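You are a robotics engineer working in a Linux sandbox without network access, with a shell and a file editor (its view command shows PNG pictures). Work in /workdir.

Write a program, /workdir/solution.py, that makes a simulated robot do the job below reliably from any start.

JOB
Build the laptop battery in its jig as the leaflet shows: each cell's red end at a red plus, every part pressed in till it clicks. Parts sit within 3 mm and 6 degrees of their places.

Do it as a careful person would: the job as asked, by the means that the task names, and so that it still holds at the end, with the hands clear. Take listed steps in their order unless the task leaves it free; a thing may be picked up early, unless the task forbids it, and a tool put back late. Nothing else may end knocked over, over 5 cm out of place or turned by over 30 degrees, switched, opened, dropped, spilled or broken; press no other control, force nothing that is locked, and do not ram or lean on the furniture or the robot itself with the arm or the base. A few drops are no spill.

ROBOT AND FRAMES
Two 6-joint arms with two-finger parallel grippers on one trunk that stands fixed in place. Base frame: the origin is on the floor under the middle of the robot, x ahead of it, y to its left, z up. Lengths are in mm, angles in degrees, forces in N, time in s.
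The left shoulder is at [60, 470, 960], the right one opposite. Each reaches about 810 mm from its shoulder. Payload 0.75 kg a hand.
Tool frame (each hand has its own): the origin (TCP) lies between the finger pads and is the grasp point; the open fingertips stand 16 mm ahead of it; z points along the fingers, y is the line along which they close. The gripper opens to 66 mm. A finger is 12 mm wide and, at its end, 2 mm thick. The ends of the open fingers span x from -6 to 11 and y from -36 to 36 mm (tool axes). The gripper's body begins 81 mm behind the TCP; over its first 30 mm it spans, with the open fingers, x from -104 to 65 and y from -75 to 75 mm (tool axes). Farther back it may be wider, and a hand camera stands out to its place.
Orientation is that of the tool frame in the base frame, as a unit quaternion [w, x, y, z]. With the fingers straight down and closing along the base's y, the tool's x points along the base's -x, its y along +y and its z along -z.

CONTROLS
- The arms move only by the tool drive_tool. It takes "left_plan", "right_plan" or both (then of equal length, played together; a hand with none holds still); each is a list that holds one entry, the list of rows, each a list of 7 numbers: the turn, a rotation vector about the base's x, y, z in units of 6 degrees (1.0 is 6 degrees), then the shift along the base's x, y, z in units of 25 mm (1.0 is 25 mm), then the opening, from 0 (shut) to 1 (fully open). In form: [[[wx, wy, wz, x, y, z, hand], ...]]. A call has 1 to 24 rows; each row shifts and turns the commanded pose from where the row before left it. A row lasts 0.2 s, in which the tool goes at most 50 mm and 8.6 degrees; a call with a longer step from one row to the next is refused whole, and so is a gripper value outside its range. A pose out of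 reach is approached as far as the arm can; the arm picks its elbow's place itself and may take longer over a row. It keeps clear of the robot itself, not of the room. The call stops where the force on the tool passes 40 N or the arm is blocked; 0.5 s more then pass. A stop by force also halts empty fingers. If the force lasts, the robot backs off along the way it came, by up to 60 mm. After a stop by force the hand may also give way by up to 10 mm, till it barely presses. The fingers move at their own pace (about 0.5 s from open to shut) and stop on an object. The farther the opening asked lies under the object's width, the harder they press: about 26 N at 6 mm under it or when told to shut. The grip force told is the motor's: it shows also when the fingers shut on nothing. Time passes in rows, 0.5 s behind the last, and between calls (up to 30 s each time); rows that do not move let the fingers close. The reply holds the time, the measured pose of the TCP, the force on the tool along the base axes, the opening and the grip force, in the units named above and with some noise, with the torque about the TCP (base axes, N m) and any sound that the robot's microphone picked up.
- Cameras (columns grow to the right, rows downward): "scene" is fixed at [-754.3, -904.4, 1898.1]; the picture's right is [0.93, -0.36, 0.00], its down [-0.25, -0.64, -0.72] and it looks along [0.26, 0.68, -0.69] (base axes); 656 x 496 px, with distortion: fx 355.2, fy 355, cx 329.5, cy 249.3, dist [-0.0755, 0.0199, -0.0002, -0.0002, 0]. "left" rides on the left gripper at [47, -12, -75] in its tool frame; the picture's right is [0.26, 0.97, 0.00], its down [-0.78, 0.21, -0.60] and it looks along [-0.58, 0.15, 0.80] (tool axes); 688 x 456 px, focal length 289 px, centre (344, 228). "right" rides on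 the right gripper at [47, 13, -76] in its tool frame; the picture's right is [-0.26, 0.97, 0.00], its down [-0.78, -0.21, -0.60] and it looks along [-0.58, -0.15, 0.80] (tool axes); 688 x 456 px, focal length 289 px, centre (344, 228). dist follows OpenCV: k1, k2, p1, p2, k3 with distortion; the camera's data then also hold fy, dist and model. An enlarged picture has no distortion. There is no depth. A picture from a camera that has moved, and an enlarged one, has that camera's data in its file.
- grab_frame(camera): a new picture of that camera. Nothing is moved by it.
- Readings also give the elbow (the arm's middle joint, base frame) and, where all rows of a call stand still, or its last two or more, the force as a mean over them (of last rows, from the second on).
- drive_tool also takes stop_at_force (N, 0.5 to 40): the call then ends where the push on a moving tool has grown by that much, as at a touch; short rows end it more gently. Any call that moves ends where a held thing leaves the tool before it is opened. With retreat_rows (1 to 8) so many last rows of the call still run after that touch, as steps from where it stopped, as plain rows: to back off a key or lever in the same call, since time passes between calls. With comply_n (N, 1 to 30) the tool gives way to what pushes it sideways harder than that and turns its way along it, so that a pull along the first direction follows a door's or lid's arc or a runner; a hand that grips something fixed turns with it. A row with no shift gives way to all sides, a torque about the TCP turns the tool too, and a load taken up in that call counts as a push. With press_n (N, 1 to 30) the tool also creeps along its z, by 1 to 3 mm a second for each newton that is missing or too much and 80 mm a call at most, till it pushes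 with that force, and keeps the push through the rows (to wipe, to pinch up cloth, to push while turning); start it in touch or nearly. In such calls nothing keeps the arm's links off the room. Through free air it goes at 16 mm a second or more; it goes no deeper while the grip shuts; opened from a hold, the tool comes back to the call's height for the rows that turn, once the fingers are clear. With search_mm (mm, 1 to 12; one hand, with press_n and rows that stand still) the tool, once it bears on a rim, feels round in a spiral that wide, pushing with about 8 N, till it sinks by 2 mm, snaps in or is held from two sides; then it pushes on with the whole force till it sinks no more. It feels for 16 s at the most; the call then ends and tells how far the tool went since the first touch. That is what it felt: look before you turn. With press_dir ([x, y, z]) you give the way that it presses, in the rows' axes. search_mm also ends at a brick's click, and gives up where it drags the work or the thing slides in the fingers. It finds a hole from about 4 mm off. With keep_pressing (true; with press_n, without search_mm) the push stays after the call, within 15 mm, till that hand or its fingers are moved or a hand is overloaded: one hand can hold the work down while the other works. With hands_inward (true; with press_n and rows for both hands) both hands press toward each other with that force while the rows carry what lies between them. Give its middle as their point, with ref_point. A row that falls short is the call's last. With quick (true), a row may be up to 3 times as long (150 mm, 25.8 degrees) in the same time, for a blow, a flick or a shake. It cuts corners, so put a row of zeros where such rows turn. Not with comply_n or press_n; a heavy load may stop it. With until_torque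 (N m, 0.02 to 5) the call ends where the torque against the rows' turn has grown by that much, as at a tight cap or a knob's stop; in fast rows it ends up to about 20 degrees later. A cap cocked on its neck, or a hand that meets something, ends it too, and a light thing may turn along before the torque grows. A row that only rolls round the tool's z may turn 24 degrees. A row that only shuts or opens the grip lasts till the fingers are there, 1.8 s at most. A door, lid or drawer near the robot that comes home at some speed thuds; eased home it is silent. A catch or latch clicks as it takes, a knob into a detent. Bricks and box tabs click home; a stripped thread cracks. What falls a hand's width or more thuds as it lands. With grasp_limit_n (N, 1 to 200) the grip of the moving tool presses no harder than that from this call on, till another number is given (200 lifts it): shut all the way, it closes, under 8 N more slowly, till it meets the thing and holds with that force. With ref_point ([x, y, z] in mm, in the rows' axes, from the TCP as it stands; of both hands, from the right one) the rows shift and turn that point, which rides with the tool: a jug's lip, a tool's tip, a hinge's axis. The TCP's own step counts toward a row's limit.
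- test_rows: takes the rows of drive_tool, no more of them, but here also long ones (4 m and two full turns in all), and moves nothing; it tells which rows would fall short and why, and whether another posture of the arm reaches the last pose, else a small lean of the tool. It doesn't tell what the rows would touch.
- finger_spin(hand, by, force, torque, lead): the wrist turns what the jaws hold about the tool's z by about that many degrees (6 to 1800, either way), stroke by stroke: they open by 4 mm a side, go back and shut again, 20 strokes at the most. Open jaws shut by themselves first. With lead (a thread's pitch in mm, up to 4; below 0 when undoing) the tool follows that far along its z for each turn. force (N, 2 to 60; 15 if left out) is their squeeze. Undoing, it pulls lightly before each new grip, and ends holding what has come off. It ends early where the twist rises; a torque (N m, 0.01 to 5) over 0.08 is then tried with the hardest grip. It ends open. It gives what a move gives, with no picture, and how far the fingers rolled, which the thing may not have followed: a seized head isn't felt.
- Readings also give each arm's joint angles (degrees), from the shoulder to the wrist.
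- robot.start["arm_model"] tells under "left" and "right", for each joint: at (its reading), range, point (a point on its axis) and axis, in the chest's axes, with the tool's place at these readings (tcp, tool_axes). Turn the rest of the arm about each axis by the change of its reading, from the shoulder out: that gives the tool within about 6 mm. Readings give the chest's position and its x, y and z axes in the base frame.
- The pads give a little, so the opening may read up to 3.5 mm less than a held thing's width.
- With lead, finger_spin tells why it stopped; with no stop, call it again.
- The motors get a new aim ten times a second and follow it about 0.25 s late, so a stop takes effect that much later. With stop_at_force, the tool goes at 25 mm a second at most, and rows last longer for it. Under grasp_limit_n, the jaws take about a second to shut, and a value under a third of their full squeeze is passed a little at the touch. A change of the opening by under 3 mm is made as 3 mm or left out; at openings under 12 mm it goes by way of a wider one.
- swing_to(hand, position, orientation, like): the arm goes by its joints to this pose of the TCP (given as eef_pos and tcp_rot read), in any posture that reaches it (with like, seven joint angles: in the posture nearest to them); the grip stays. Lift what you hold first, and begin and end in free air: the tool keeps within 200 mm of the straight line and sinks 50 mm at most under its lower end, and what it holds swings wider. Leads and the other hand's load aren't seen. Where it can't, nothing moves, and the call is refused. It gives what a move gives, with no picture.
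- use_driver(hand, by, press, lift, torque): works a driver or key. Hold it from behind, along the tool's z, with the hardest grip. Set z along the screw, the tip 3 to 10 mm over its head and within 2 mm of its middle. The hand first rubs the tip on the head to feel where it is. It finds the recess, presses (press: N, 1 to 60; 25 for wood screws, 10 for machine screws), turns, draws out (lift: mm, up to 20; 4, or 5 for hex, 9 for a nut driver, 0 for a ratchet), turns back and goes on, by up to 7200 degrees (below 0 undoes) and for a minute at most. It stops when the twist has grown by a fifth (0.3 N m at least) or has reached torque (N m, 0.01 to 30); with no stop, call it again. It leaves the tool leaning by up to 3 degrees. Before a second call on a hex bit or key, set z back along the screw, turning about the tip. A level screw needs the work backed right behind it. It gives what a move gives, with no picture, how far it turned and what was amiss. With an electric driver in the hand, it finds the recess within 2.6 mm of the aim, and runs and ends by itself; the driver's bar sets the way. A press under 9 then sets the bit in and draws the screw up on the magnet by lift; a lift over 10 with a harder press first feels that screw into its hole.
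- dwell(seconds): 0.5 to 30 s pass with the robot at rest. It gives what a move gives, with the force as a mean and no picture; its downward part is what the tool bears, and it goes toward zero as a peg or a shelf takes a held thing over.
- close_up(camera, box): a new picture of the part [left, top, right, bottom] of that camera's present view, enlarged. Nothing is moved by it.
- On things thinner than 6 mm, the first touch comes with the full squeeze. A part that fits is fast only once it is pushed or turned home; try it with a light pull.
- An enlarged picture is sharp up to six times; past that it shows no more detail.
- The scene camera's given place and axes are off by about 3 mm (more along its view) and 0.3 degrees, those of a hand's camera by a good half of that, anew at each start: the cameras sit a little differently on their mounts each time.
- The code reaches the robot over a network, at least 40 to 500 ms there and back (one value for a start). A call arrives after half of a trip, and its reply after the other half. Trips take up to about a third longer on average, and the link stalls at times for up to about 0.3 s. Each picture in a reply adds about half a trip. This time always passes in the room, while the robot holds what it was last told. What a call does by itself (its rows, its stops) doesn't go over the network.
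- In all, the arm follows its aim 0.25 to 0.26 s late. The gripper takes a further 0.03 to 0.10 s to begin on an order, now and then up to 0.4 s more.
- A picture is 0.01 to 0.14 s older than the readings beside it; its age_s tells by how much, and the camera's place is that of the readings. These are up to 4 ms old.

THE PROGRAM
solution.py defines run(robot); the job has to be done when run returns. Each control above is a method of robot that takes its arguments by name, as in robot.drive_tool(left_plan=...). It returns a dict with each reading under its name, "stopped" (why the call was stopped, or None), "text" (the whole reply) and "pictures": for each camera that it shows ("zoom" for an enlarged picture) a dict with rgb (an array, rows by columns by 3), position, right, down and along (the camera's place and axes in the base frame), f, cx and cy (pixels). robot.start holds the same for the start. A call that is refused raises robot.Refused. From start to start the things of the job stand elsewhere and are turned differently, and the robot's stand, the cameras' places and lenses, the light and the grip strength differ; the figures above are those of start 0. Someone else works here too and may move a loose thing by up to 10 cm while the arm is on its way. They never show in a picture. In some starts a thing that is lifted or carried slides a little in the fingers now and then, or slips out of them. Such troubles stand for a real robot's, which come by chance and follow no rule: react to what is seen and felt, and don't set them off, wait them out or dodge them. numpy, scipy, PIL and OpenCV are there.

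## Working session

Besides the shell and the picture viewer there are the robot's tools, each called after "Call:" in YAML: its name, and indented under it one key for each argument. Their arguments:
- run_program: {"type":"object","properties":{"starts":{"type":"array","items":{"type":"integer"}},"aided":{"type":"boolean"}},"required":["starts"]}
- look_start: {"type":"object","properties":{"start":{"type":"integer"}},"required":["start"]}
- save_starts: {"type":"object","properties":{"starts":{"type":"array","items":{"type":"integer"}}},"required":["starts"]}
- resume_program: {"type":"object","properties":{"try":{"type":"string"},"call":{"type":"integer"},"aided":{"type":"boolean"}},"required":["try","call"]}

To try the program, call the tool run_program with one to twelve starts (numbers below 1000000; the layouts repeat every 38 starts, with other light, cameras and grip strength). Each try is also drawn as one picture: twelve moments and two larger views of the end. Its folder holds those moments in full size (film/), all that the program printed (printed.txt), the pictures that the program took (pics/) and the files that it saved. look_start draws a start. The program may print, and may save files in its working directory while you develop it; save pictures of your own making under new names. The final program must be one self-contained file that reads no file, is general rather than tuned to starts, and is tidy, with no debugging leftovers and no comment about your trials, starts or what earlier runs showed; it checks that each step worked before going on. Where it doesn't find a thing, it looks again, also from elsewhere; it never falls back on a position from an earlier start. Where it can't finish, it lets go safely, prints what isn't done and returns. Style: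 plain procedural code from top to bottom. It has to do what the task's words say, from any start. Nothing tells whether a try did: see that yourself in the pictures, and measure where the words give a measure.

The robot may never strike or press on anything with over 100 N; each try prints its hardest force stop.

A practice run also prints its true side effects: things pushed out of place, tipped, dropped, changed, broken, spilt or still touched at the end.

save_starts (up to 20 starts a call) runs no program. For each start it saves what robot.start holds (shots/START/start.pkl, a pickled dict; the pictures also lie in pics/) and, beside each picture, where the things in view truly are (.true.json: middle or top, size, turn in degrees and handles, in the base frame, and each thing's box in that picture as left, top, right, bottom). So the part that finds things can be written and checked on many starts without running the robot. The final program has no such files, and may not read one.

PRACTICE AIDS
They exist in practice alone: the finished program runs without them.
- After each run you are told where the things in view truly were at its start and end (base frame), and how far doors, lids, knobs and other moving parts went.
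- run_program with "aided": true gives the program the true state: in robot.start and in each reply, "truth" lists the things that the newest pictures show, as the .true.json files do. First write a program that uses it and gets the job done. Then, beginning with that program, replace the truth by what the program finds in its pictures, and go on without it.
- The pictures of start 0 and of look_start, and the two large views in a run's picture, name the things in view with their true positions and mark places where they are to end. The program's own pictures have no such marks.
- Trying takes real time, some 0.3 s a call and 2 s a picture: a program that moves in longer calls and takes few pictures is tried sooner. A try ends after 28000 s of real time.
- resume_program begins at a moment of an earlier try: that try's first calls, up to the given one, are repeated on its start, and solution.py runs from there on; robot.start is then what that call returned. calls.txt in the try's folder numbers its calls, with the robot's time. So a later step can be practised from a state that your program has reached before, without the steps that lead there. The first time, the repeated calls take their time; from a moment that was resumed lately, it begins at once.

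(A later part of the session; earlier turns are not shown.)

Call:
run_program:
  starts: [1,2,4,5,6,8,10,11,12,14,15,16]
  aided: true

```text
start 1: the program ran to its end; ended at 1333 s after 746 calls; force stops 0; side effects: none; picture: runs/030_start1/film.png
truly, at the start (base frame, mm): controller board middle [392.0, -233.0, 747.0], turned 84.0 degrees; battery connector middle [505.0, -183.0, 753.0], turned -76.0 degrees; contact plate middle [378.0, -53.0, 757.0], turned -90.0 degrees; contact plate middle [378.0, -103.0, 757.0], turned -90.0 degrees; battery cell middle [324.0, 475.0, 749.0], turned -11.0 degrees; battery cell middle [418.0, 392.0, 757.0], turned 90.0 degrees; battery cell middle [435.0, 480.0, 749.0], turned 103.0 degrees; battery cell middle [323.0, 289.0, 757.0], turned 146.0 degrees; battery cell middle [418.0, 302.0, 757.0], turned -90.0 degrees; battery cell middle [482.0, 297.0, 757.0], turned -54.0 degrees; battery lid middle [603.0, 88.0, 755.0], turned 106.0 degrees; battery shell middle [427.0, 122.0, 758.0], turned -90.0 degrees; battery parts board middle [463.0, 122.0, 748.0], turned -90.0 degrees
truly, at the end (base frame, mm): battery connector middle [455.0, 122.0, 760.0], turned -90.0 degrees; battery lid middle [418.0, 122.0, 767.0], turned -90.0 degrees; yellow plug middle [612.0, -577.0, 745.0], turned -90.0 degrees; battery shell middle [427.0, 122.0, 758.0], turned -90.0 degrees
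The battery is built.

start 2: the program ran to its end; ended at 1626 s after 779 calls; force stops 0; side effects: none; picture: runs/030_start2/film.png
truly, at the start (base frame, mm): controller board middle [293.0, -429.0, 742.0], turned 8.0 degrees; battery connector middle [342.0, -396.0, 753.0], turned 166.0 degrees; contact plate middle [328.0, -253.0, 757.0], turned -90.0 degrees; contact plate middle [328.0, -303.0, 757.0], turned -90.0 degrees; battery cell middle [329.0, 284.0, 749.0], turned 118.0 degrees; battery cell middle [368.0, 192.0, 757.0], turned 90.0 degrees; battery cell middle [436.0, 285.0, 749.0], turned -61.0 degrees; battery cell middle [318.0, 102.0, 757.0], turned 90.0 degrees; battery cell middle [368.0, 102.0, 757.0], turned -90.0 degrees; battery cell middle [499.0, 102.0, 757.0], turned -139.0 degrees; battery lid middle [571.0, -162.0, 754.0], turned -72.0 degrees; battery shell middle [377.0, -78.0, 758.0], turned -90.0 degrees; battery parts board middle [413.0, -78.0, 748.0], turned -90.0 degrees; battery leaflet middle [770.0, -71.0, 873.0], turned -91.0 degrees
truly, at the end (base frame, mm): controller board middle [391.0, -79.0, 760.0], turned -90.0 degrees; battery connector middle [406.0, -79.0, 760.0], turned 90.0 degrees; contact plate middle [364.0, -43.0, 760.0], turned 90.0 degrees; battery cell middle [353.0, -79.0, 760.0], turned -90.0 degrees; battery cell middle [353.0, -8.0, 760.0], turned -90.0 degrees; battery cell middle [375.0, -79.0, 760.0], turned -90.0 degrees; battery cell middle [375.0, -8.0, 760.0], turned -90.0 degrees; battery lid middle [369.0, -79.0, 767.0], turned -90.0 degrees; yellow plug middle [562.0, -777.0, 745.0], turned -90.0 degrees
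The battery is built.

start 4: the program ran to its end; ended at 1591 s after 849 calls; force stops 0; side effects: none; picture: runs/030_start4/film.png
truly, at the start (base frame, mm): controller board middle [524.0, -328.0, 750.0], turned 97.0 degrees; battery connector middle [364.0, -480.0, 745.0], turned -164.0 degrees; contact plate middle [378.0, -303.0, 757.0], turned -90.0 degrees; contact plate middle [378.0, -353.0, 757.0], turned -90.0 degrees; battery cell middle [326.0, 168.0, 757.0], turned -157.0 degrees; battery cell middle [418.0, 142.0, 757.0], turned 90.0 degrees; battery cell middle [468.0, 142.0, 757.0], turned -90.0 degrees; battery cell middle [319.0, -10.0, 757.0], turned -31.0 degrees; battery cell middle [418.0, 52.0, 757.0], turned -90.0 degrees; battery cell middle [493.0, 23.0, 757.0], turned 96.0 degrees; battery lid middle [584.0, -159.0, 755.0], turned 92.0 degrees; battery shell middle [427.0, -128.0, 758.0], turned -90.0 degrees; battery parts board middle [463.0, -128.0, 748.0], turned -90.0 degrees
truly, at the end (base frame, mm): controller board middle [440.0, -128.0, 760.0], turned -90.0 degrees; contact plate middle [413.0, -93.0, 760.0], turned -90.0 degrees; battery cell middle [402.0, -57.0, 760.0], turned -90.0 degrees; battery cell middle [402.0, -128.0, 760.0], turned -90.0 degrees; battery cell middle [424.0, -57.0, 760.0], turned -90.0 degrees; battery cell middle [424.0, -128.0, 760.0], turned -90.0 degrees; battery lid middle [418.0, -128.0, 767.0], turned -90.0 degrees; battery shell middle [427.0, -128.0, 758.0], turned -90.0 degrees; battery parts board middle [463.0, -128.0, 748.0], turned -90.0 degrees
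The battery is built.

start 5: the program ran to its end; ended at 1569 s after 766 calls; force stops 0; side effects: none; picture: runs/030_start5/film.png
truly, at the start (base frame, mm): controller board middle [536.0, -363.0, 750.0], turned -52.0 degrees; battery connector middle [351.0, -135.0, 753.0], turned -14.0 degrees; contact plate middle [378.0, -303.0, 757.0], turned -90.0 degrees; contact plate middle [378.0, -353.0, 757.0], turned -90.0 degrees; battery cell middle [321.0, 155.0, 757.0], turned 175.0 degrees; battery cell middle [418.0, 142.0, 757.0], turned 90.0 degrees; battery cell middle [497.0, 178.0, 757.0], turned -15.0 degrees; battery cell middle [337.0, 43.0, 757.0], turned -64.0 degrees; battery cell middle [418.0, 52.0, 757.0], turned -90.0 degrees; battery cell middle [468.0, 52.0, 757.0], turned -90.0 degrees; battery lid middle [600.0, -153.0, 755.0], turned -135.0 degrees; battery shell middle [427.0, -128.0, 758.0], turned -90.0 degrees; battery parts board middle [463.0, -128.0, 748.0], turned -90.0 degrees
truly, at the end (base frame, mm): controller board middle [440.0, -128.0, 760.0], turned 90.0 degrees; battery connector middle [455.0, -128.0, 760.0], turned 90.0 degrees; contact plate middle [414.0, -164.0, 760.0], turned 90.0 degrees; contact plate middle [414.0, -93.0, 760.0], turned -90.0 degrees; battery cell middle [403.0, -128.0, 760.0], turned -90.0 degrees; battery cell middle [403.0, -199.0, 760.0], turned -90.0 degrees; battery cell middle [403.0, -57.0, 760.0], turned -90.0 degrees; battery cell middle [425.0, -57.0, 760.0], turned -90.0 degrees; battery cell middle [425.0, -199.0, 760.0], turned -90.0 degrees; battery cell middle [425.0, -128.0, 760.0], turned -90.0 degrees; battery lid middle [418.0, -128.0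, 767.0], turned -90.0 degrees; battery shell middle [427.0, -128.0, 758.0], turned -90.0 degrees
The battery is built.

start 6: the program ran to its end; ended at 1488 s after 795 calls; force stops 0; side effects: none; picture: runs/030_start6/film.png
truly, at the start (base frame, mm): controller board middle [562.0, -351.0, 750.0], turned 141.0 degrees; battery connector middle [295.0, -147.0, 748.0], turned -102.0 degrees; contact plate middle [378.0, -303.0, 757.0], turned -90.0 degrees; contact plate middle [378.0, -353.0, 757.0], turned -90.0 degrees; battery cell middle [368.0, 142.0, 757.0], turned -90.0 degrees; battery cell middle [418.0, 142.0, 757.0], turned 90.0 degrees; battery cell middle [479.0, 234.0, 749.0], turned -166.0 degrees; battery cell middle [285.0, 61.0, 749.0], turned 89.0 degrees; battery cell middle [418.0, 52.0, 757.0], turned -90.0 degrees; battery cell middle [509.0, 47.0, 757.0], turned -81.0 degrees; battery lid middle [625.0, -82.0, 753.0], turned -93.0 degrees; battery shell middle [427.0, -128.0, 758.0], turned -90.0 degrees; battery parts board middle [463.0, -128.0, 748.0], turned -90.0 degrees
truly, at the end (base frame, mm): controller board middle [441.0, -128.0, 760.0], turned 90.0 degrees; contact plate middle [414.0, -93.0, 760.0], turned -90.0 degrees; battery cell middle [403.0, -128.0, 760.0], turned -90.0 degrees; battery cell middle [403.0, -57.0, 760.0], turned -90.0 degrees; battery cell middle [425.0, -57.0, 760.0], turned -91.0 degrees; battery lid middle [419.0, -128.0, 767.0], turned -90.0 degrees; battery shell middle [427.0, -128.0, 758.0], turned -90.0 degrees
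The battery is built.

start 8: the program ran to its end; ended at 1708 s after 860 calls; force stops 1, the hardest at 40 N; side effects: none; picture: runs/030_start8/film.png
truly, at the start (base frame, mm): controller board middle [310.0, -113.0, 749.0], turned -84.0 degrees; battery connector middle [348.0, 61.0, 753.0], turned 117.0 degrees; contact plate middle [378.0, -153.0, 757.0], turned -90.0 degrees; contact plate middle [378.0, -203.0, 757.0], turned -90.0 degrees; battery cell middle [366.0, 385.0, 749.0], turned -124.0 degrees; battery cell middle [424.0, 336.0, 758.0], turned 71.0 degrees; battery cell middle [541.0, 299.0, 757.0], turned -100.0 degrees; battery cell middle [321.0, 196.0, 757.0], turned 56.0 degrees; battery cell middle [418.0, 202.0, 757.0], turned -90.0 degrees; battery cell middle [496.0, 190.0, 757.0], turned 147.0 degrees; battery lid middle [581.0, -85.0, 755.0], turned 89.0 degrees; battery shell middle [427.0, 22.0, 758.0], turned -90.0 degrees; battery parts board middle [463.0, 22.0, 748.0], turned -90.0 degrees
truly, at the end (base frame, mm): battery connector middle [456.0, 22.0, 760.0], turned 91.0 degrees; battery lid middle [419.0, 22.0, 767.0], turned 90.0 degrees
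The battery is built.

start 10: the program ran to its end; ended at 1418 s after 769 calls; force stops 0; side effects: none; picture: runs/030_start10/film.png
truly, at the start (base frame, mm): battery connector middle [327.0, -64.0, 753.0], turned -171.0 degrees; contact plate middle [378.0, -353.0, 757.0], turned -90.0 degrees; battery cell middle [368.0, 142.0, 757.0], turned -90.0 degrees; battery cell middle [418.0, 142.0, 757.0], turned 90.0 degrees; battery cell middle [468.0, 142.0, 757.0], turned -90.0 degrees; battery cell middle [327.0, 54.0, 757.0], turned -40.0 degrees; battery cell middle [418.0, 52.0, 757.0], turned -90.0 degrees; battery cell middle [529.0, -21.0, 757.0], turned -65.0 degrees; battery lid middle [620.0, -184.0, 754.0], turned 126.0 degrees; battery shell middle [427.0, -128.0, 758.0], turned -90.0 degrees; battery parts board middle [463.0, -128.0, 748.0], turned -90.0 degrees
truly, at the end (base frame, mm): controller board middle [440.0, -128.0, 760.0], turned -90.0 degrees; contact plate middle [414.0, -92.0, 760.0], turned -90.0 degrees; battery cell middle [403.0, -127.0, 760.0], turned -90.0 degrees; battery cell middle [403.0, -56.0, 760.0], turned -90.0 degrees; battery cell middle [425.0, -57.0, 760.0], turned -90.0 degrees; battery lid middle [418.0, -128.0, 767.0], turned -90.0 degrees; battery shell middle [427.0, -128.0, 758.0], turned -90.0 degrees
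The battery is built.

start 11: the program ran to its end; ended at 1321 s after 688 calls; force stops 0; side effects: none; picture: runs/030_start11/film.png
truly, at the start (base frame, mm): controller board middle [551.0, -184.0, 750.0], turned -124.0 degrees; battery connector middle [316.0, -195.0, 753.0], turned 36.0 degrees; contact plate middle [378.0, -153.0, 757.0], turned -90.0 degrees; contact plate middle [378.0, -203.0, 757.0], turned -90.0 degrees; battery cell middle [364.0, 389.0, 749.0], turned 152.0 degrees; battery cell middle [418.0, 292.0, 757.0], turned 90.0 degrees; battery cell middle [495.0, 376.0, 749.0], turned 9.0 degrees; battery cell middle [368.0, 202.0, 757.0], turned 90.0 degrees; battery cell middle [418.0, 202.0, 757.0], turned -90.0 degrees; battery cell middle [468.0, 202.0, 757.0], turned -90.0 degrees; battery lid middle [537.0, 107.0, 755.0], turned 98.0 degrees; battery shell middle [427.0, 22.0, 758.0], turned -90.0 degrees; battery parts board middle [463.0, 22.0, 748.0], turned -90.0 degrees
truly, at the end (base frame, mm): battery connector middle [456.0, 22.0, 760.0], turned -90.0 degrees; battery lid middle [419.0, 21.0, 767.0], turned -90.0 degrees; yellow plug middle [612.0, -677.0, 745.0], turned -90.0 degrees
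The battery is built.

start 12: the program ran to its end; ended at 1623 s after 753 calls; force stops 0; side effects: none; picture: runs/030_start12/film.png
truly, at the start (base frame, mm): controller board middle [321.0, -336.0, 750.0], turned 85.0 degrees; battery connector middle [366.0, -144.0, 753.0], turned 83.0 degrees; contact plate middle [378.0, -203.0, 757.0], turned -90.0 degrees; contact plate middle [378.0, -253.0, 757.0], turned -90.0 degrees; battery cell middle [300.0, 380.0, 749.0], turned -170.0 degrees; battery cell middle [418.0, 242.0, 757.0], turned 90.0 degrees; battery cell middle [476.0, 308.0, 754.0], turned 140.0 degrees; battery cell middle [368.0, 152.0, 757.0], turned 90.0 degrees; battery cell middle [418.0, 152.0, 757.0], turned -90.0 degrees; battery cell middle [468.0, 152.0, 757.0], turned -90.0 degrees; battery lid middle [587.0, -215.0, 755.0], turned 39.0 degrees; battery shell middle [427.0, -28.0, 758.0], turned -90.0 degrees; battery parts board middle [463.0, -28.0, 748.0], turned -90.0 degrees
truly, at the end (base frame, mm): controller board middle [440.0, -28.0, 760.0], turned -90.0 degrees; contact plate middle [414.0, -63.0, 760.0], turned -90.0 degrees; contact plate middle [414.0, 8.0, 760.0], turned 90.0 degrees; battery cell middle [403.0, 43.0, 760.0], turned -90.0 degrees; battery cell middle [403.0, -99.0, 760.0], turned -90.0 degrees; battery cell middle [403.0, -28.0, 760.0], turned -90.0 degrees; battery cell middle [425.0, 43.0, 760.0], turned -90.0 degrees; battery cell middle [425.0, -99.0, 760.0], turned -90.0 degrees; battery cell middle [425.0, -28.0, 760.0], turned -90.0 degrees; battery lid middle [418.0, -28.0, 767.0], turned -90.0 degrees
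The battery is built.

start 14: the program ran to its end; ended at 1629 s after 736 calls; force stops 0; side effects: none; picture: runs/030_start14/film.png
truly, at the start (base frame, mm): controller board middle [368.0, -314.0, 746.0], turned -13.0 degrees; battery connector middle [302.0, 7.0, 753.0], turned 13.0 degrees; contact plate middle [328.0, -153.0, 757.0], turned -90.0 degrees; contact plate middle [328.0, -203.0, 757.0], turned -90.0 degrees; battery cell middle [334.0, 389.0, 749.0], turned 149.0 degrees; battery cell middle [368.0, 292.0, 757.0], turned 90.0 degrees; battery cell middle [418.0, 292.0, 757.0], turned -90.0 degrees; battery cell middle [318.0, 202.0, 757.0], turned 90.0 degrees; battery cell middle [368.0, 202.0, 757.0], turned -90.0 degrees; battery cell middle [430.0, 195.0, 757.0], turned 14.0 degrees; battery lid middle [497.0, -143.0, 755.0], turned -91.0 degrees; battery shell middle [377.0, 22.0, 758.0], turned -90.0 degrees; battery parts board middle [413.0, 22.0, 748.0], turned -90.0 degrees; battery leaflet middle [727.0, -52.0, 873.0], turned -94.0 degrees
truly, at the end (base frame, mm): battery connector middle [405.0, 22.0, 760.0], turned -90.0 degrees; battery lid middle [368.0, 22.0, 767.0], turned -90.0 degrees; yellow plug middle [563.0, -677.0, 745.0], turned -90.0 degrees
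The battery is built.

start 15: the program ran to its end; ended at 1523 s after 787 calls; force stops 0; side effects: none; picture: runs/030_start15/film.png
truly, at the start (base frame, mm): controller board middle [540.0, -314.0, 750.0], turned 4.0 degrees; battery connector middle [308.0, -285.0, 752.0], turned -63.0 degrees; contact plate middle [378.0, -203.0, 757.0], turned -90.0 degrees; contact plate middle [378.0, -253.0, 757.0], turned -90.0 degrees; battery cell middle [335.0, 289.0, 757.0], turned 71.0 degrees; battery cell middle [376.0, 332.0, 749.0], turned 57.0 degrees; battery cell middle [487.0, 311.0, 754.0], turned 50.0 degrees; battery cell middle [368.0, 152.0, 757.0], turned 90.0 degrees; battery cell middle [418.0, 152.0, 757.0], turned -90.0 degrees; battery cell middle [511.0, 154.0, 757.0], turned -108.0 degrees; battery lid middle [529.0, -131.0, 755.0], turned 91.0 degrees; battery shell middle [427.0, -28.0, 758.0], turned -90.0 degrees; battery parts board middle [463.0, -28.0, 748.0], turned -90.0 degrees
truly, at the end (base frame, mm): controller board middle [441.0, -28.0, 760.0], turned -90.0 degrees; contact plate middle [414.0, -64.0, 760.0], turned 90.0 degrees; contact plate middle [414.0, 7.0, 760.0], turned 90.0 degrees; battery cell middle [403.0, -99.0, 760.0], turned -90.0 degrees; battery cell middle [403.0, 43.0, 760.0], turned -90.0 degrees; battery cell middle [403.0, -28.0, 760.0], turned -90.0 degrees; battery cell middle [425.0, -28.0, 760.0], turned -90.0 degrees; battery cell middle [425.0, -99.0, 760.0], turned -90.0 degrees; battery cell middle [425.0, 43.0, 760.0], turned -90.0 degrees; battery lid middle [419.0, -28.0, 767.0], turned -90.0 degrees; yellow plug middle [612.0, -727.0, 745.0], turned -90.0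 degrees
The battery is built.

start 16: the program ran to its end; ended at 1609 s after 774 calls; force stops 0; side effects: none; picture: runs/030_start16/film.png
truly, at the start (base frame, mm): controller board middle [289.0, 57.0, 750.0], turned 74.0 degrees; battery connector middle [463.0, -202.0, 753.0], turned -26.0 degrees; contact plate middle [328.0, -103.0, 757.0], turned -90.0 degrees; contact plate middle [328.0, -153.0, 757.0], turned -90.0 degrees; battery cell middle [267.0, 441.0, 749.0], turned 101.0 degrees; battery cell middle [368.0, 342.0, 757.0], turned 90.0 degrees; battery cell middle [380.0, 435.0, 749.0], turned -85.0 degrees; battery cell middle [318.0, 252.0, 757.0], turned 90.0 degrees; battery cell middle [368.0, 252.0, 757.0], turned -90.0 degrees; battery cell middle [448.0, 238.0, 757.0], turned 141.0 degrees; battery lid middle [567.0, 193.0, 754.0], turned 110.0 degrees; battery shell middle [377.0, 72.0, 758.0], turned -90.0 degrees; battery parts board middle [413.0, 72.0, 748.0], turned -90.0 degrees
truly, at the end (base frame, mm): battery connector middle [405.0, 72.0, 760.0], turned -90.0 degrees; battery lid middle [368.0, 72.0, 767.0], turned -90.0 degrees; yellow plug middle [562.0, -627.0, 745.0], turned -90.0 degrees
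The battery is built.
```

```bash
cd /workdir; for d in runs/030*; do echo "#### $d snaps $(grep -c snap $d/trace.txt) badlooks $(grep -c BADLOOK $d/trace.txt)"; grep -E "!!|TRAVEL|GONE|missed|put down|drawn|^[0-9]+ in ([4-9]|3\.[5-9]|[1-9][0-9])" $d/trace.txt | grep -v "'heard: snap'\] None" | cut -c1-150; done
```

```text
#### runs/030_start1 snaps 11 badlooks 6
110 in 5.751519272250863
558   !! [] stopped in row 5 (left hand): the held thing left the tool; the commanded pose is now the measured one left [ 32.48 334.57  48.67] [ 0.1 -
#### runs/030_start10 snaps 11 badlooks 5
191 in 3.8503110340155575
701    TRAVEL lack 4.5 room 16.9 [25.   16.91] right
705    TRAVEL lack 7.1 room 14.5 [15.64 14.88] right
718 drawn [140.99 -99.99   6.43] [171.39 -77.07  14.3 ] [168.05 -80.53   7.5 ] [9.71 6.02 1.84]
#### runs/030_start11 snaps 11 badlooks 0
#### runs/030_start12 snaps 11 badlooks 7
317 in 3.517337988464311
725    TRAVEL lack 3.6 room 3.9 [ 3.66 12.8 ] right
#### runs/030_start14 snaps 11 badlooks 0
278 in 9.550530541077352
#### runs/030_start15 snaps 11 badlooks 3
737 in 9.125210780191582
#### runs/030_start16 snaps 11 badlooks 1
717 in 5.670291446364515
#### runs/030_start2 snaps 11 badlooks 4
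364   !! [] stopped in row 7 (left hand): the held thing left the tool; the commanded pose is now the measured one left [-36.17 133.6   56.17] [ 0.4 -
443   !! [] stopped in row 9 (left hand): the held thing left the tool; the commanded pose is now the measured one left [ 87.17 124.01  72.33] [-4.5  
729    TRAVEL lack 5.8 room 9.4 [11.46 12.8 ] right
#### runs/030_start4 snaps 11 badlooks 2
488 in 5.471935988241437
502 in 5.29147923026327
519 in 5.215899613518162
539 in 4.802316825029578
542 put down [-68.25 102.47  33.45]
#### runs/030_start5 snaps 11 badlooks 4
#### runs/030_start6 snaps 11 badlooks 3
747 drawn [153.99  58.16   3.79] [168.98   5.7   16.19] [163.05   6.89   7.46] [10.83  5.48  2.48]
#### runs/030_start8 snaps 11 badlooks 5
116 in 5.42199495441459
223 in 4.827564269024606
765   !! [] stopped in row 7 (left hand): the held thing left the tool; the commanded pose is now the measured one left [-38.09  27.37  37.13] [0.6 0.
766    TRAVEL lack 2.8 room -24.5 [-25.77  25.  ] left
768   !! [] stopped in row 24 (left hand): the force on the tool passed its limit at 40 N (the readings are from after the stop); the commanded pose i
768 put down [104.66  38.21 170.77]
```

```bash
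cd /workdir && awk '/========= cell \[-15.5  71/{f=1} f{print}' runs/030_start8/trace.txt | grep -vE "  look|spot|settle" | cut -c1-215
```

```text
705 ========= cell [-15.5  71.   12. ] cpu 130 t 1348.4
711    seen lid share 0.99 seen 260 sur 0.2 paint 0.87/0.84 [  -0.25    0.34   -1.3   162.86 -106.78    6.39] true [163, -107, 7] 89.0/0
711 evidence -1.920623305210095
714    seen lid share 0.99 seen 511 sur 0.0 paint 0.93/0.97 [  -0.23    0.08  178.74  162.89 -106.74    6.27] true [163, -107, 7] 89.0/0
714 evidence 3.7692062151944046
714 off 376.7320858841518 False False 0
714 PLAN lid [ 162.89 -106.74    6.27] 9.1 r w56 tip[0, 16, 1] a[0.0, -0.5, -0.9] | l w56 tip[0, -12, 3] a[0.0, 0.7, 0.7] @[-85, -113, 135] | r w56 tip[0, 30, 1] a[0.0, 0.5, -0.9] @[-74, -105, 65]
719    pick share 0.99 seen 250 sur 0.7 paint 0.80/0.66 [ 162.72 -106.84    6.6 ] true [163, -107, 7] 89.0/0
733    held first_grasp share 0.98 seen 262 sur 1.0 paint 0.76/0.53 w 55.5 d [0.19 0.48 0.13] [ 1.08 -0.03 -0.05] at [ 160.79 -107.11   30.81] true [161, -107, 31] 89.0/0
733 PLAN lid [ 160.79 -107.11   30.81] 8.6 r w56 tip[0, 16, 2] a[-0.0, -0.5, -0.9] | l w56 tip[0, -12, 3] a[0.0, 0.7, 0.7] @[-85, -112, 135] | r w56 tip[0, 30, 1] a[0.0, 0.5, -0.9] @[-77, -16, 65]
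736    held first_grasp share 0.98 seen 264 sur 0.7 paint 0.63/0.47 w 55.5 d [-0.08  0.57 -0.09] [ 0.94 -0.02 -0.07] at [ -86.41 -113.45  136.2 ] true [-86, -113, 136] 32.0/88
741    offer share 0.99 seen 140 sur 0.6 paint 0.12/0.48 [ 0.48 -0.14  0.09 -0.29 -0.59 -0.86] [ -86.45 -112.41  135.89] true [-87, -113, 136] 32.0/88
743    offer share 1.00 seen 138 sur 0.7 paint 0.22/0.45 [ 0.47 -0.15  0.1  -0.23 -0.57 -0.97] [ -86.56 -112.31  135.93] true [-87, -113, 136] 32.0/88
760    held first_grasp share 0.98 seen 95 sur 3.9 paint 0.01/0.55 w 55.5 d [ 1.1  -0.29  0.85] [-1.23 -0.49  0.62] at [ -85.15 -114.72  135.32] true [-86, -113, 135] 32.0/89
760 PLAN lid [ -85.15 -114.72  135.32] 4.1 l w56 tip[0, -12, 1] a[-0.0, 0.7, 0.7] | r w56 tip[0, 30, 1] a[0.0, 0.5, -0.9] @[-73, -105, 65]
762    held first_grasp share 0.97 seen 93 sur 4.1 paint 0.17/0.52 w 55.9 d [ 1.37 -2.73 -1.77] [ 0.49 -0.62  0.04] at [ -93.64 -117.51   95.75] true [-93, -117, 97] 55.0/59
762 PLAN lid [ -93.64 -117.51   95.75] 4.1 l w56 tip[0, -13, 3] a[-0.0, 0.7, 0.7] | r w56 tip[0, 30, 1] a[0.0, 0.5, -0.9] @[-76, -15, 65]
764    held first_grasp share 0.53 seen 94 sur 1.5 paint -0.15/0.55 w 56.6 d [ 1.11 -2.75 -0.81] [-0.3  -0.37  0.4 ] at [-88.61 -36.4   77.81] true [-88, -42, 82] 61.0/50
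764    held grasp share 0.99 seen 109 sur 15.4 paint 0.03/0.64 w 56.6 d [  7.98 -27.31   2.23] [-6.09 -0.15 11.38] at [-88.44 -48.82  77.48] true [-88, -42, 82] 61.0/50
764    held grasp share 0.86 seen 111 sur 5.8 paint -0.05/0.65 w 56.6 d [  6.52 -26.11   0.51] [-11.77   0.24   6.  ] at [-84.96 -46.84  84.21] true [-88, -42, 82] 61.0/50
764 PLAN lid [-88.44 -48.82  77.48] 4.3 l w56 tip[2, -19, -2] a[-0.1, 0.9, 0.3] | r w56 tip[0, 30, 1] a[0.0, 0.3, -1.0] @[-76, -15, 65]
765   !! [] stopped in row 7 (left hand): the held thing left the tool; the commanded pose is now the measured one left [-38.09  27.37  37.13] [0.6 0.1 0. ]
766    held first_grasp share 0.22 seen 64 sur 4.5 paint 0.12/0.48 w 16.3 d [ 4.09 -0.41 -0.58] [-0.46 -1.71  0.02] at [-46.36  13.64  25.89] true [-68, -35, 52] 63.0/94
766    held grasp share 0.00 seen 0 sur 13.5 paint 0.40/0.75 w 16.3 d [  1.47 -33.06   2.58] [-4.5  -0.73  4.96] at [-45.08   7.31  25.84] true [-68, -35, 52] 63.0/94
766    held grasp share 0.00 seen 0 sur 2.3 paint 0.25/0.62 w 16.3 d [  1.91 -33.1   -0.96] [-5.49 -0.85  7.71] at [-45.46   4.48  25.23] true [-68, -35, 52] 63.0/94
766    TRAVEL lack 2.8 room -24.5 [-25.77  25.  ] left
768   !! [] stopped in row 24 (left hand): the force on the tool passed its limit at 40 N (the readings are from after the stop); the commanded pose is now the measured one left [120.67  38.17 167.8 ] [-0.44 14.63 3
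768 put down [104.66  38.21 170.77]
773    seen lid share 0.97 seen 77 sur 0.0 paint 0.81/0.69 [ 179.26   15.48    0.4   105.02 -113.2     5.02] true [106, -113, 7] -80.0/180
773 evidence 0.0
780    seen lid share 0.95 seen 297 sur 0.8 paint 0.89/0.97 [ 179.34   15.33    0.12  106.08 -112.92    6.36] true [106, -113, 7] -80.0/180
780 evidence 0.0
782    seen lid share 0.89 seen 425 sur 0.0 paint 0.87/1.00 [-179.2   -15.49    0.03  105.92 -113.17    6.49] true [106, -113, 7] -80.0/180
782 evidence 0.0
785    seen lid share 0.90 seen 446 sur 0.0 paint 0.86/1.00 [-179.17  -15.46    0.09  105.99 -113.18    6.47] true [106, -113, 7] -80.0/180
785 evidence 0.0
788    seen lid share 0.91 seen 456 sur 0.0 paint 0.84/1.00 [-179.05  -15.62   -0.08  105.86 -113.14    6.24] true [106, -113, 7] -80.0/180
788 evidence 0.0
788 off 367.89848502285844 False False 0
788 PLAN lid [ 105.86 -113.14    6.24] 4.2 r w56 tip[0, 14, 3] a[0.0, -0.5, 0.9] | l w56 tip[0, -30, -1] a[0.0, -0.3, -1.0] @[-85, -22, 65]
792    pick share 1.00 seen 127 sur 2.1 paint 0.81/0.66 [ 105.89 -112.58    7.06] true [106, -113, 7] -80.0/180
803    held first_grasp share 1.00 seen 100 sur 0.2 paint 0.68/0.57 w 55.5 d [ 0.45  0.04 -0.18] [ 0.19 -0.08 -0.16] at [ 103.23 -114.84   33.4 ] true [103, -114, 33] -80.0/179
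803 PLAN lid [ 103.23 -114.84   33.4 ] 4.0 r w56 tip[0, 13, 3] a[0.0, -0.5, 0.9] | l w56 tip[0, -30, -1] a[0.0, -0.3, -1.0] @[-85, -22, 65]
807    held first_grasp share 0.47 seen 113 sur 1.8 paint 0.08/0.53 w 56.2 d [ 1.15  2.99 -0.85] [ 0.42 -0.45 -0.54] at [-91.62 -17.56  75.63] true [-92, -13, 82] -61.0/46
807    held grasp share 1.00 seen 97 sur 5.5 paint -0.22/0.53 w 56.2 d [ -2.5  -21.65   2.57] [-4.68  1.13  5.53] at [-92.81 -11.05  80.28] true [-92, -13, 82] -61.0/46
811    offer share 0.98 seen 301 sur 5.6 paint 0.59/0.38 [-2.1   1.53 -0.38  0.4   2.05  1.18] [-93.41 -11.47  79.39] true [-93, -12, 79] -62.0/44
813    offer share 0.98 seen 326 sur 6.6 paint 0.56/0.40 [-2.33  1.83 -0.44  0.16  2.08  1.22] [-93.3  -11.44  79.07] true [-93, -12, 79] -63.0/44
827    held first_grasp share 0.99 seen 315 sur 22.5 paint 0.53/0.68 w 55.5 d [-1.76  3.61 -0.55] [-1.3   0.18 -1.31] at [-93.5  -12.19  77.05] true [-93, -13, 77] -63.0/43
827 PLAN lid [-93.5  -12.19  77.05] 0.0 l w56 tip[0, -29, 0] a[0.0, -0.2, -1.0]
830    held first_grasp share 1.00 seen 316 sur 22.2 paint 0.61/0.68 w 55.5 d [-1.73  3.68 -0.52] [-1.32  0.18 -1.25] at [-1.58  0.47 42.  ] true [-1, 1, 42] 90.0/0
830        shell share 0.00 seen 0 sur 0.0 [0. 0. 0. 0. 0. 0.]
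844      lower want [0. 0. 5.] is [-0.2   0.    0.26  0.38 -0.33  6.1 ] F [ 1.5 -2.   2.3]
845      lower want [ 0.   0.  -1.5] is [-0.2   0.03  0.17  0.27 -0.41  1.63] F [-0.6  1.   6.2]
847    held grasp share 0.98 seen 312 sur 1.5 paint 0.69/0.55 w 55.5 d [-1.69  3.45 -0.52] [-1.32  0.15 -1.63] at [ 0.15 -0.31 20.09] true [1, 0, 20] 90.0/0
847 in 0.7904434036784611
848      push 5.0 tip [  0.39 -29.91  19.97] F [-2.4  2.6  7.7]
849      push 9.5 tip [  0.59 -29.62  19.78] F [-3.5  2.6 10.3]
850      push 14.0 tip [  0.58 -29.5   19.38] F [ 0.3 -0.1 12.7]
851   !! ['heard: snap'] None left [  0.71 -29.5   18.91] [-2.2  1.8 16.8]
851      push 18.5 tip [  0.71 -29.5   18.91] F [-2.2  1.8 16.8]
857    seen lid share 1.00 seen 260 sur 0.2 paint 0.76/0.56 [ 0.11 -0.1   0.23  0.08 -0.06 18.75] true [1, 0, 19] 90.0/0
857 off 0.0 True True 0
857 ========= lid [ 0.   0.  18.5] cpu 158 t 1694.5
```

```bash
cd /workdir && f(){ echo "#### $1"; awk -v a=$2 -v b=$3 '$1>=a && $1<=b' runs/030_start$1/trace.txt | grep -vE "  look|spot|settle|shell" | cut -c1-200; }; f 4 455 590; f 14 235 310
```

```text
#### 4
468    held first_grasp share 1.00 seen 89 sur 2.7 paint 0.68/0.78 w 17.0 d [-0.07  0.46  0.26] [ 1.53  0.37 -0.01] at [  0.68 181.03  36.73] true [1, 180, 38] -90.0/2
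468 PLAN cell [  0.68 181.03  36.73] 1.5 l w18 tip[0, 20, -1] a[0.0, -0.3, -1.0]
471    held first_grasp share 0.72 seen 88 sur 3.0 paint 0.69/0.64 w 17.0 d [ 0.01  3.4  -0.06] [ 1.64  0.16 -0.99] at [ 6.07 74.56 47.2 ] true [6, 74, 48] -90.0/8
471    held grasp share 0.88 seen 97 sur 0.6 paint 0.65/0.64 w 17.0 d [ 0.2   8.35 -0.8 ] [ 2.07 -0.02 -2.34] at [ 6.27 74.32 48.6 ] true [6, 74, 48] -90.0/8
471    held grasp share 0.86 seen 97 sur 0.2 paint 0.65/0.64 w 17.0 d [ 0.2   8.73 -0.85] [ 2.1  -0.04 -2.46] at [ 6.28 74.3  48.72] true [6, 74, 48] -90.0/8
485      lower want [ 3.53 -2.35 13.98] is [ 3.66  0.02  0.29  1.96 -1.08 14.09] F [  9.7 -15.7  -3.8]
486      lower want [ 0.  -0.5  6. ] is [-0.3  -0.17  0.19  2.12 -0.58 10.65] F [  8.3 -11.   -1.4]
488    held grasp share 0.79 seen 102 sur 0.1 paint 0.76/0.61 w 17.0 d [ 0.   -0.01 -0.02] [-0.04  0.04 -0.07] at [ 8.51 70.59 22.84] true [9, 70, 22] -89.0/19
488 in 5.471935988241437
489 PLAN cell [ 7.51 71.29 48.03] 2.0 l w18 tip[0, 20, 0] a[-0.0, -0.1, -1.0]
491    held first_grasp share 0.85 seen 102 sur 0.1 paint 0.83/0.64 w 17.0 d [ 0.02  0.65 -0.12] [ 0.1   0.04 -0.2 ] at [ 6.97 72.16 48.72] true [8, 72, 47] -88.0/23
499      lower want [ 3.53 -2.35 13.98] is [ 3.91 -0.05  0.19  0.99 -1.34 14.86] F [ 10.1 -16.   -3.6]
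500      lower want [-0.  -0.5  6. ] is [ 0.04 -0.26  0.11  1.83 -0.67 11.04] F [  7.7 -11.8  -0.3]
502    held grasp share 0.83 seen 103 sur 0.1 paint 0.79/0.56 w 17.0 d [ 0.03  0.62 -0.16] [ 0.06  0.03 -0.24] at [ 8.29 70.34 22.93] true [9, 70, 22] -89.0/19
502 in 5.29147923026327
503 PLAN cell [ 8.23 71.04 47.32] 2.0 l w18 tip[0, 20, 0] a[-0.0, -0.1, -1.0]
505    held first_grasp share 0.84 seen 103 sur 0.0 paint 0.81/0.67 w 17.0 d [0.   0.42 0.06] [ 0.08  0.01 -0.16] at [ 7.29 72.17 48.45] true [8, 72, 47] -89.0/23
516      lower want [ 3.53 -1.65 13.98] is [ 3.46 -0.02 -0.18  1.81 -0.91 14.58] F [  9.9 -16.9  -3.5]
517      lower want [-0.   0.2  6. ] is [-0.06 -0.36  0.19  2.43 -0.4  10.59] F [  9.2 -13.   -2. ]
519    held grasp share 0.83 seen 103 sur 0.2 paint 0.78/0.61 w 17.0 d [-0.01  0.44  0.15] [ 0.07  0.06 -0.27] at [ 8.87 70.31 22.39] true [10, 70, 22] -89.0/19
519 in 5.215899613518162
520 PLAN cell [ 9.75 71.01 48.64] 2.0 l w18 tip[0, 20, -1] a[-0.0, -0.1, -1.0]
522    held first_grasp share 0.88 seen 102 sur 0.1 paint 0.83/0.64 w 17.0 d [ 0.01  0.69 -0.  ] [ 0.11 -0.03 -0.34] at [ 5.17 72.25 48.07] true [6, 72, 47] -89.0/23
536      lower want [ 3.53 -3.05 13.98] is [ 3.67  0.05  0.36  0.94 -1.21 14.48] F [ 10.  -14.9  -3.3]
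537      lower want [ 0.  -1.2  6. ] is [ 0.09 -0.14  0.26  1.99 -0.47 10.39] F [  9.2 -13.9  -2.7]
539    held grasp share 0.81 seen 108 sur 0.2 paint 0.77/0.58 w 17.0 d [0.01 0.67 0.01] [ 0.05  0.03 -0.41] at [ 8.44 70.39 22.4 ] true [9, 70, 22] -89.0/19
539 in 4.802316825029578
542 put down [-68.25 102.47  33.45]
550    seen cell share 0.85 seen 96 sur 15.0 paint 0.82/1.00 [ -0.48  -0.6    0.33 -67.14  80.82  10.2 ] true [-67, 80, 9] -90.0/0
552    seen cell share 0.93 seen 190 sur 1.0 paint 0.81/1.00 [ -0.41  -0.6    0.39 -66.98  80.87   8.19] true [-67, 80, 9] -90.0/0
552 off 74.47190737693204 False False 0
552 PLAN cell [-66.98  80.87   8.19] 1.4 r w18 tip[0, 0, -1] a[0.0, -0.0, -1.0]
555    pick share 0.86 seen 111 sur 0.3 paint 0.90/0.94 [-67.08  80.59   8.15] true [-67, 80, 9] -90.0/0
563    held first_grasp share 0.94 seen 118 sur 0.3 paint 0.81/0.91 w 17.0 d [ 0.   -0.33  0.11] [-0.12 -0.21  0.07] at [-67.06  80.72  36.01] true [-67, 80, 37] -90.0/0
563 PLAN cell [-67.06  80.72  36.01] 1.1 r w18 tip[0, 0, -1] a[0.0, 0.0, -1.0]
565    held first_grasp share 0.91 seen 117 sur 0.1 paint 0.71/0.75 w 17.0 d [-0.   -0.21  0.06] [-0.1   0.1  -0.07] at [ 6.56 72.36 46.88] true [7, 72, 48] -90.0/7
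570      lower want [ 3.53 -3.05 13.98] is [ 3.93 -0.31  0.24 -0.58 -1.31 15.2 ] F [-9.2 -9.7  1.1]
571      lower want [-0.  -1.2  3. ] is [ 0.14 -0.06  0.03  0.41 -0.86  3.87] F [ -8.9 -10.5   1.4]
573    held grasp share 0.78 seen 115 sur 0.8 paint 0.65/0.69 w 17.0 d [-0.   -0.19  0.14] [-0.18 -0.09 -0.17] at [ 6.9  69.68 16.05] true [7, 69, 17] -90.0/0
573 in 1.45810768711249
578    seen cell share 0.84 seen 112 sur 1.5 paint 0.74/0.72 [ 0.71  0.   -0.08  6.85 71.17 12.49] true [7, 70, 12] -90.0/0
578 off 0.9934351017577377 True False 0
588      touch [ 6.85 71.17 21.49] tip [ 7.1  71.02 21.76] F [1.3 1.8 2.7]
589      push 5.0 tip [ 6.87 71.09 20.98] F [-3.1 -4.9  6.9]
590      push 9.5 tip [ 6.87 71.15 20.92] F [ 6.8  6.7 11.1]
#### 14
239    seen plate share 0.85 seen 116 sur 0.4 paint 0.62/0.58 [ -0.2    0.15  89.91  -4.57 -35.77  12.24] true [-5, -36, 12] -90.0/0
239 off 0.13348722920523615 True True 0
239 ========= plate [ -4.5 -35.5  12. ] cpu 36 t 551.7
241    seen plate share 0.84 seen 111 sur 0.2 paint 0.69/1.00 [   0.06    1.79  -90.45  -40.31 -224.96    9.04] true [-40, -225, 9] -90.0/0
243    seen plate share 0.83 seen 215 sur 0.1 paint 0.69/1.00 [  -0.22    1.01  -89.9   -40.25 -225.02    9.21] true [-40, -225, 9] -90.0/0
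243 off 263.0363276302193 False False 0
243 PLAN plate [ -40.25 -225.02    9.21] 0.3 r w4 tip[0, 11, 1] a[-0.0, -0.3, -1.0]
246    pick share 0.92 seen 136 sur 1.8 paint 0.69/1.00 [ -39.91 -225.26    9.32] true [-40, -225, 9] -90.0/0
257    held first_grasp share 0.92 seen 142 sur 0.7 paint 0.60/0.63 w 2.9 d [-1.23  0.8  -0.28] [ 0.28 -0.05 -0.23] at [ -39.94 -224.75   38.6 ] true [-40, -225, 38] -90.0/0
257 PLAN plate [ -39.94 -224.75   38.6 ] 0.1 r w4 tip[0, 11, 1] a[0.0, -0.2, -1.0]
261    held first_grasp share 0.91 seen 151 sur 3.9 paint 0.54/0.32 w 2.9 d [-1.09  4.18  0.52] [ 1.76  0.14 -0.81] at [-3.02 38.19 47.09] true [-5, 38, 46] 90.0/2
275      lower want [-0.  0.  9.] is [ 0.1  -0.11 -0.04 -0.41  1.02 10.21] F [0.1 1.2 2.1]
276      lower want [-0.   0.  -1.5] is [ 0.31 -0.2  -0.25 -0.34  1.55  9.37] F [-2.2 -2.  12.4]
278    held grasp share 0.84 seen 151 sur 0.9 paint 0.51/0.32 w 2.9 d [-1.27  4.17  0.82] [ 1.8   0.29 -0.82] at [-5.07 36.67 21.32] true [-6, 37, 20] 90.0/4
278 in 9.550530541077352
279 PLAN plate [-4.59 36.62 42.4 ] 0.1 r w4 tip[0, 12, 1] a[0.0, -0.2, -1.0]
281    held first_grasp share 0.86 seen 152 sur 0.4 paint 0.54/0.32 w 2.9 d [ 0.   -0.8  -0.62] [ 0.09 -0.24  0.04] at [-4.38 36.59 41.32] true [-6, 37, 40] 91.0/4
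292      lower want [-0.  0.  9.] is [ 0.09 -0.09  0.33  0.08 -0.1   9.99] F [0.7 0.7 2.2]
293      lower want [-0.   0.  -1.5] is [ 0.04 -0.14  0.27  1.31 -0.6   2.26] F [-2.3 -3.1  6. ]
295    held grasp share 0.93 seen 134 sur 0.0 paint 0.47/0.21 w 2.9 d [-0.01 -0.78 -0.54] [ 0.11 -0.2   0.03] at [-2.63 35.44 14.24] true [-4, 36, 13] 91.0/3
295 in 2.8865987904803614
296      push 5.0 tip [-15.05  35.25  15.02] F [-4.9 -9.3  8.2]
297      push 9.5 tip [-14.98  35.18  14.93] F [-0.9  0.3 10.4]
298   !! ['heard: snap'] None right [-15.53  35.48  13.04] [ 3.3  7.3 13.6]
298      push 14.0 tip [-15.53  35.48  13.04] F [ 3.3  7.3 13.6]
307    seen plate share 0.93 seen 110 sur 0.9 paint 0.61/0.63 [ 0.29 -0.31 90.52 -4.31 35.42 12.35] true [-5, 35, 12] 91.0/0
307 off 0.37688333934275564 True True 0
307 ========= plate [-4.5 35.5 12. ] cpu 48 t 691.9
309    seen cell share 1.00 seen 93 sur 0.2 paint 0.79/0.97 [  0.21   0.28 103.7   61.79 172.71   6.98] true [62, 173, 9] 14.0/0
```

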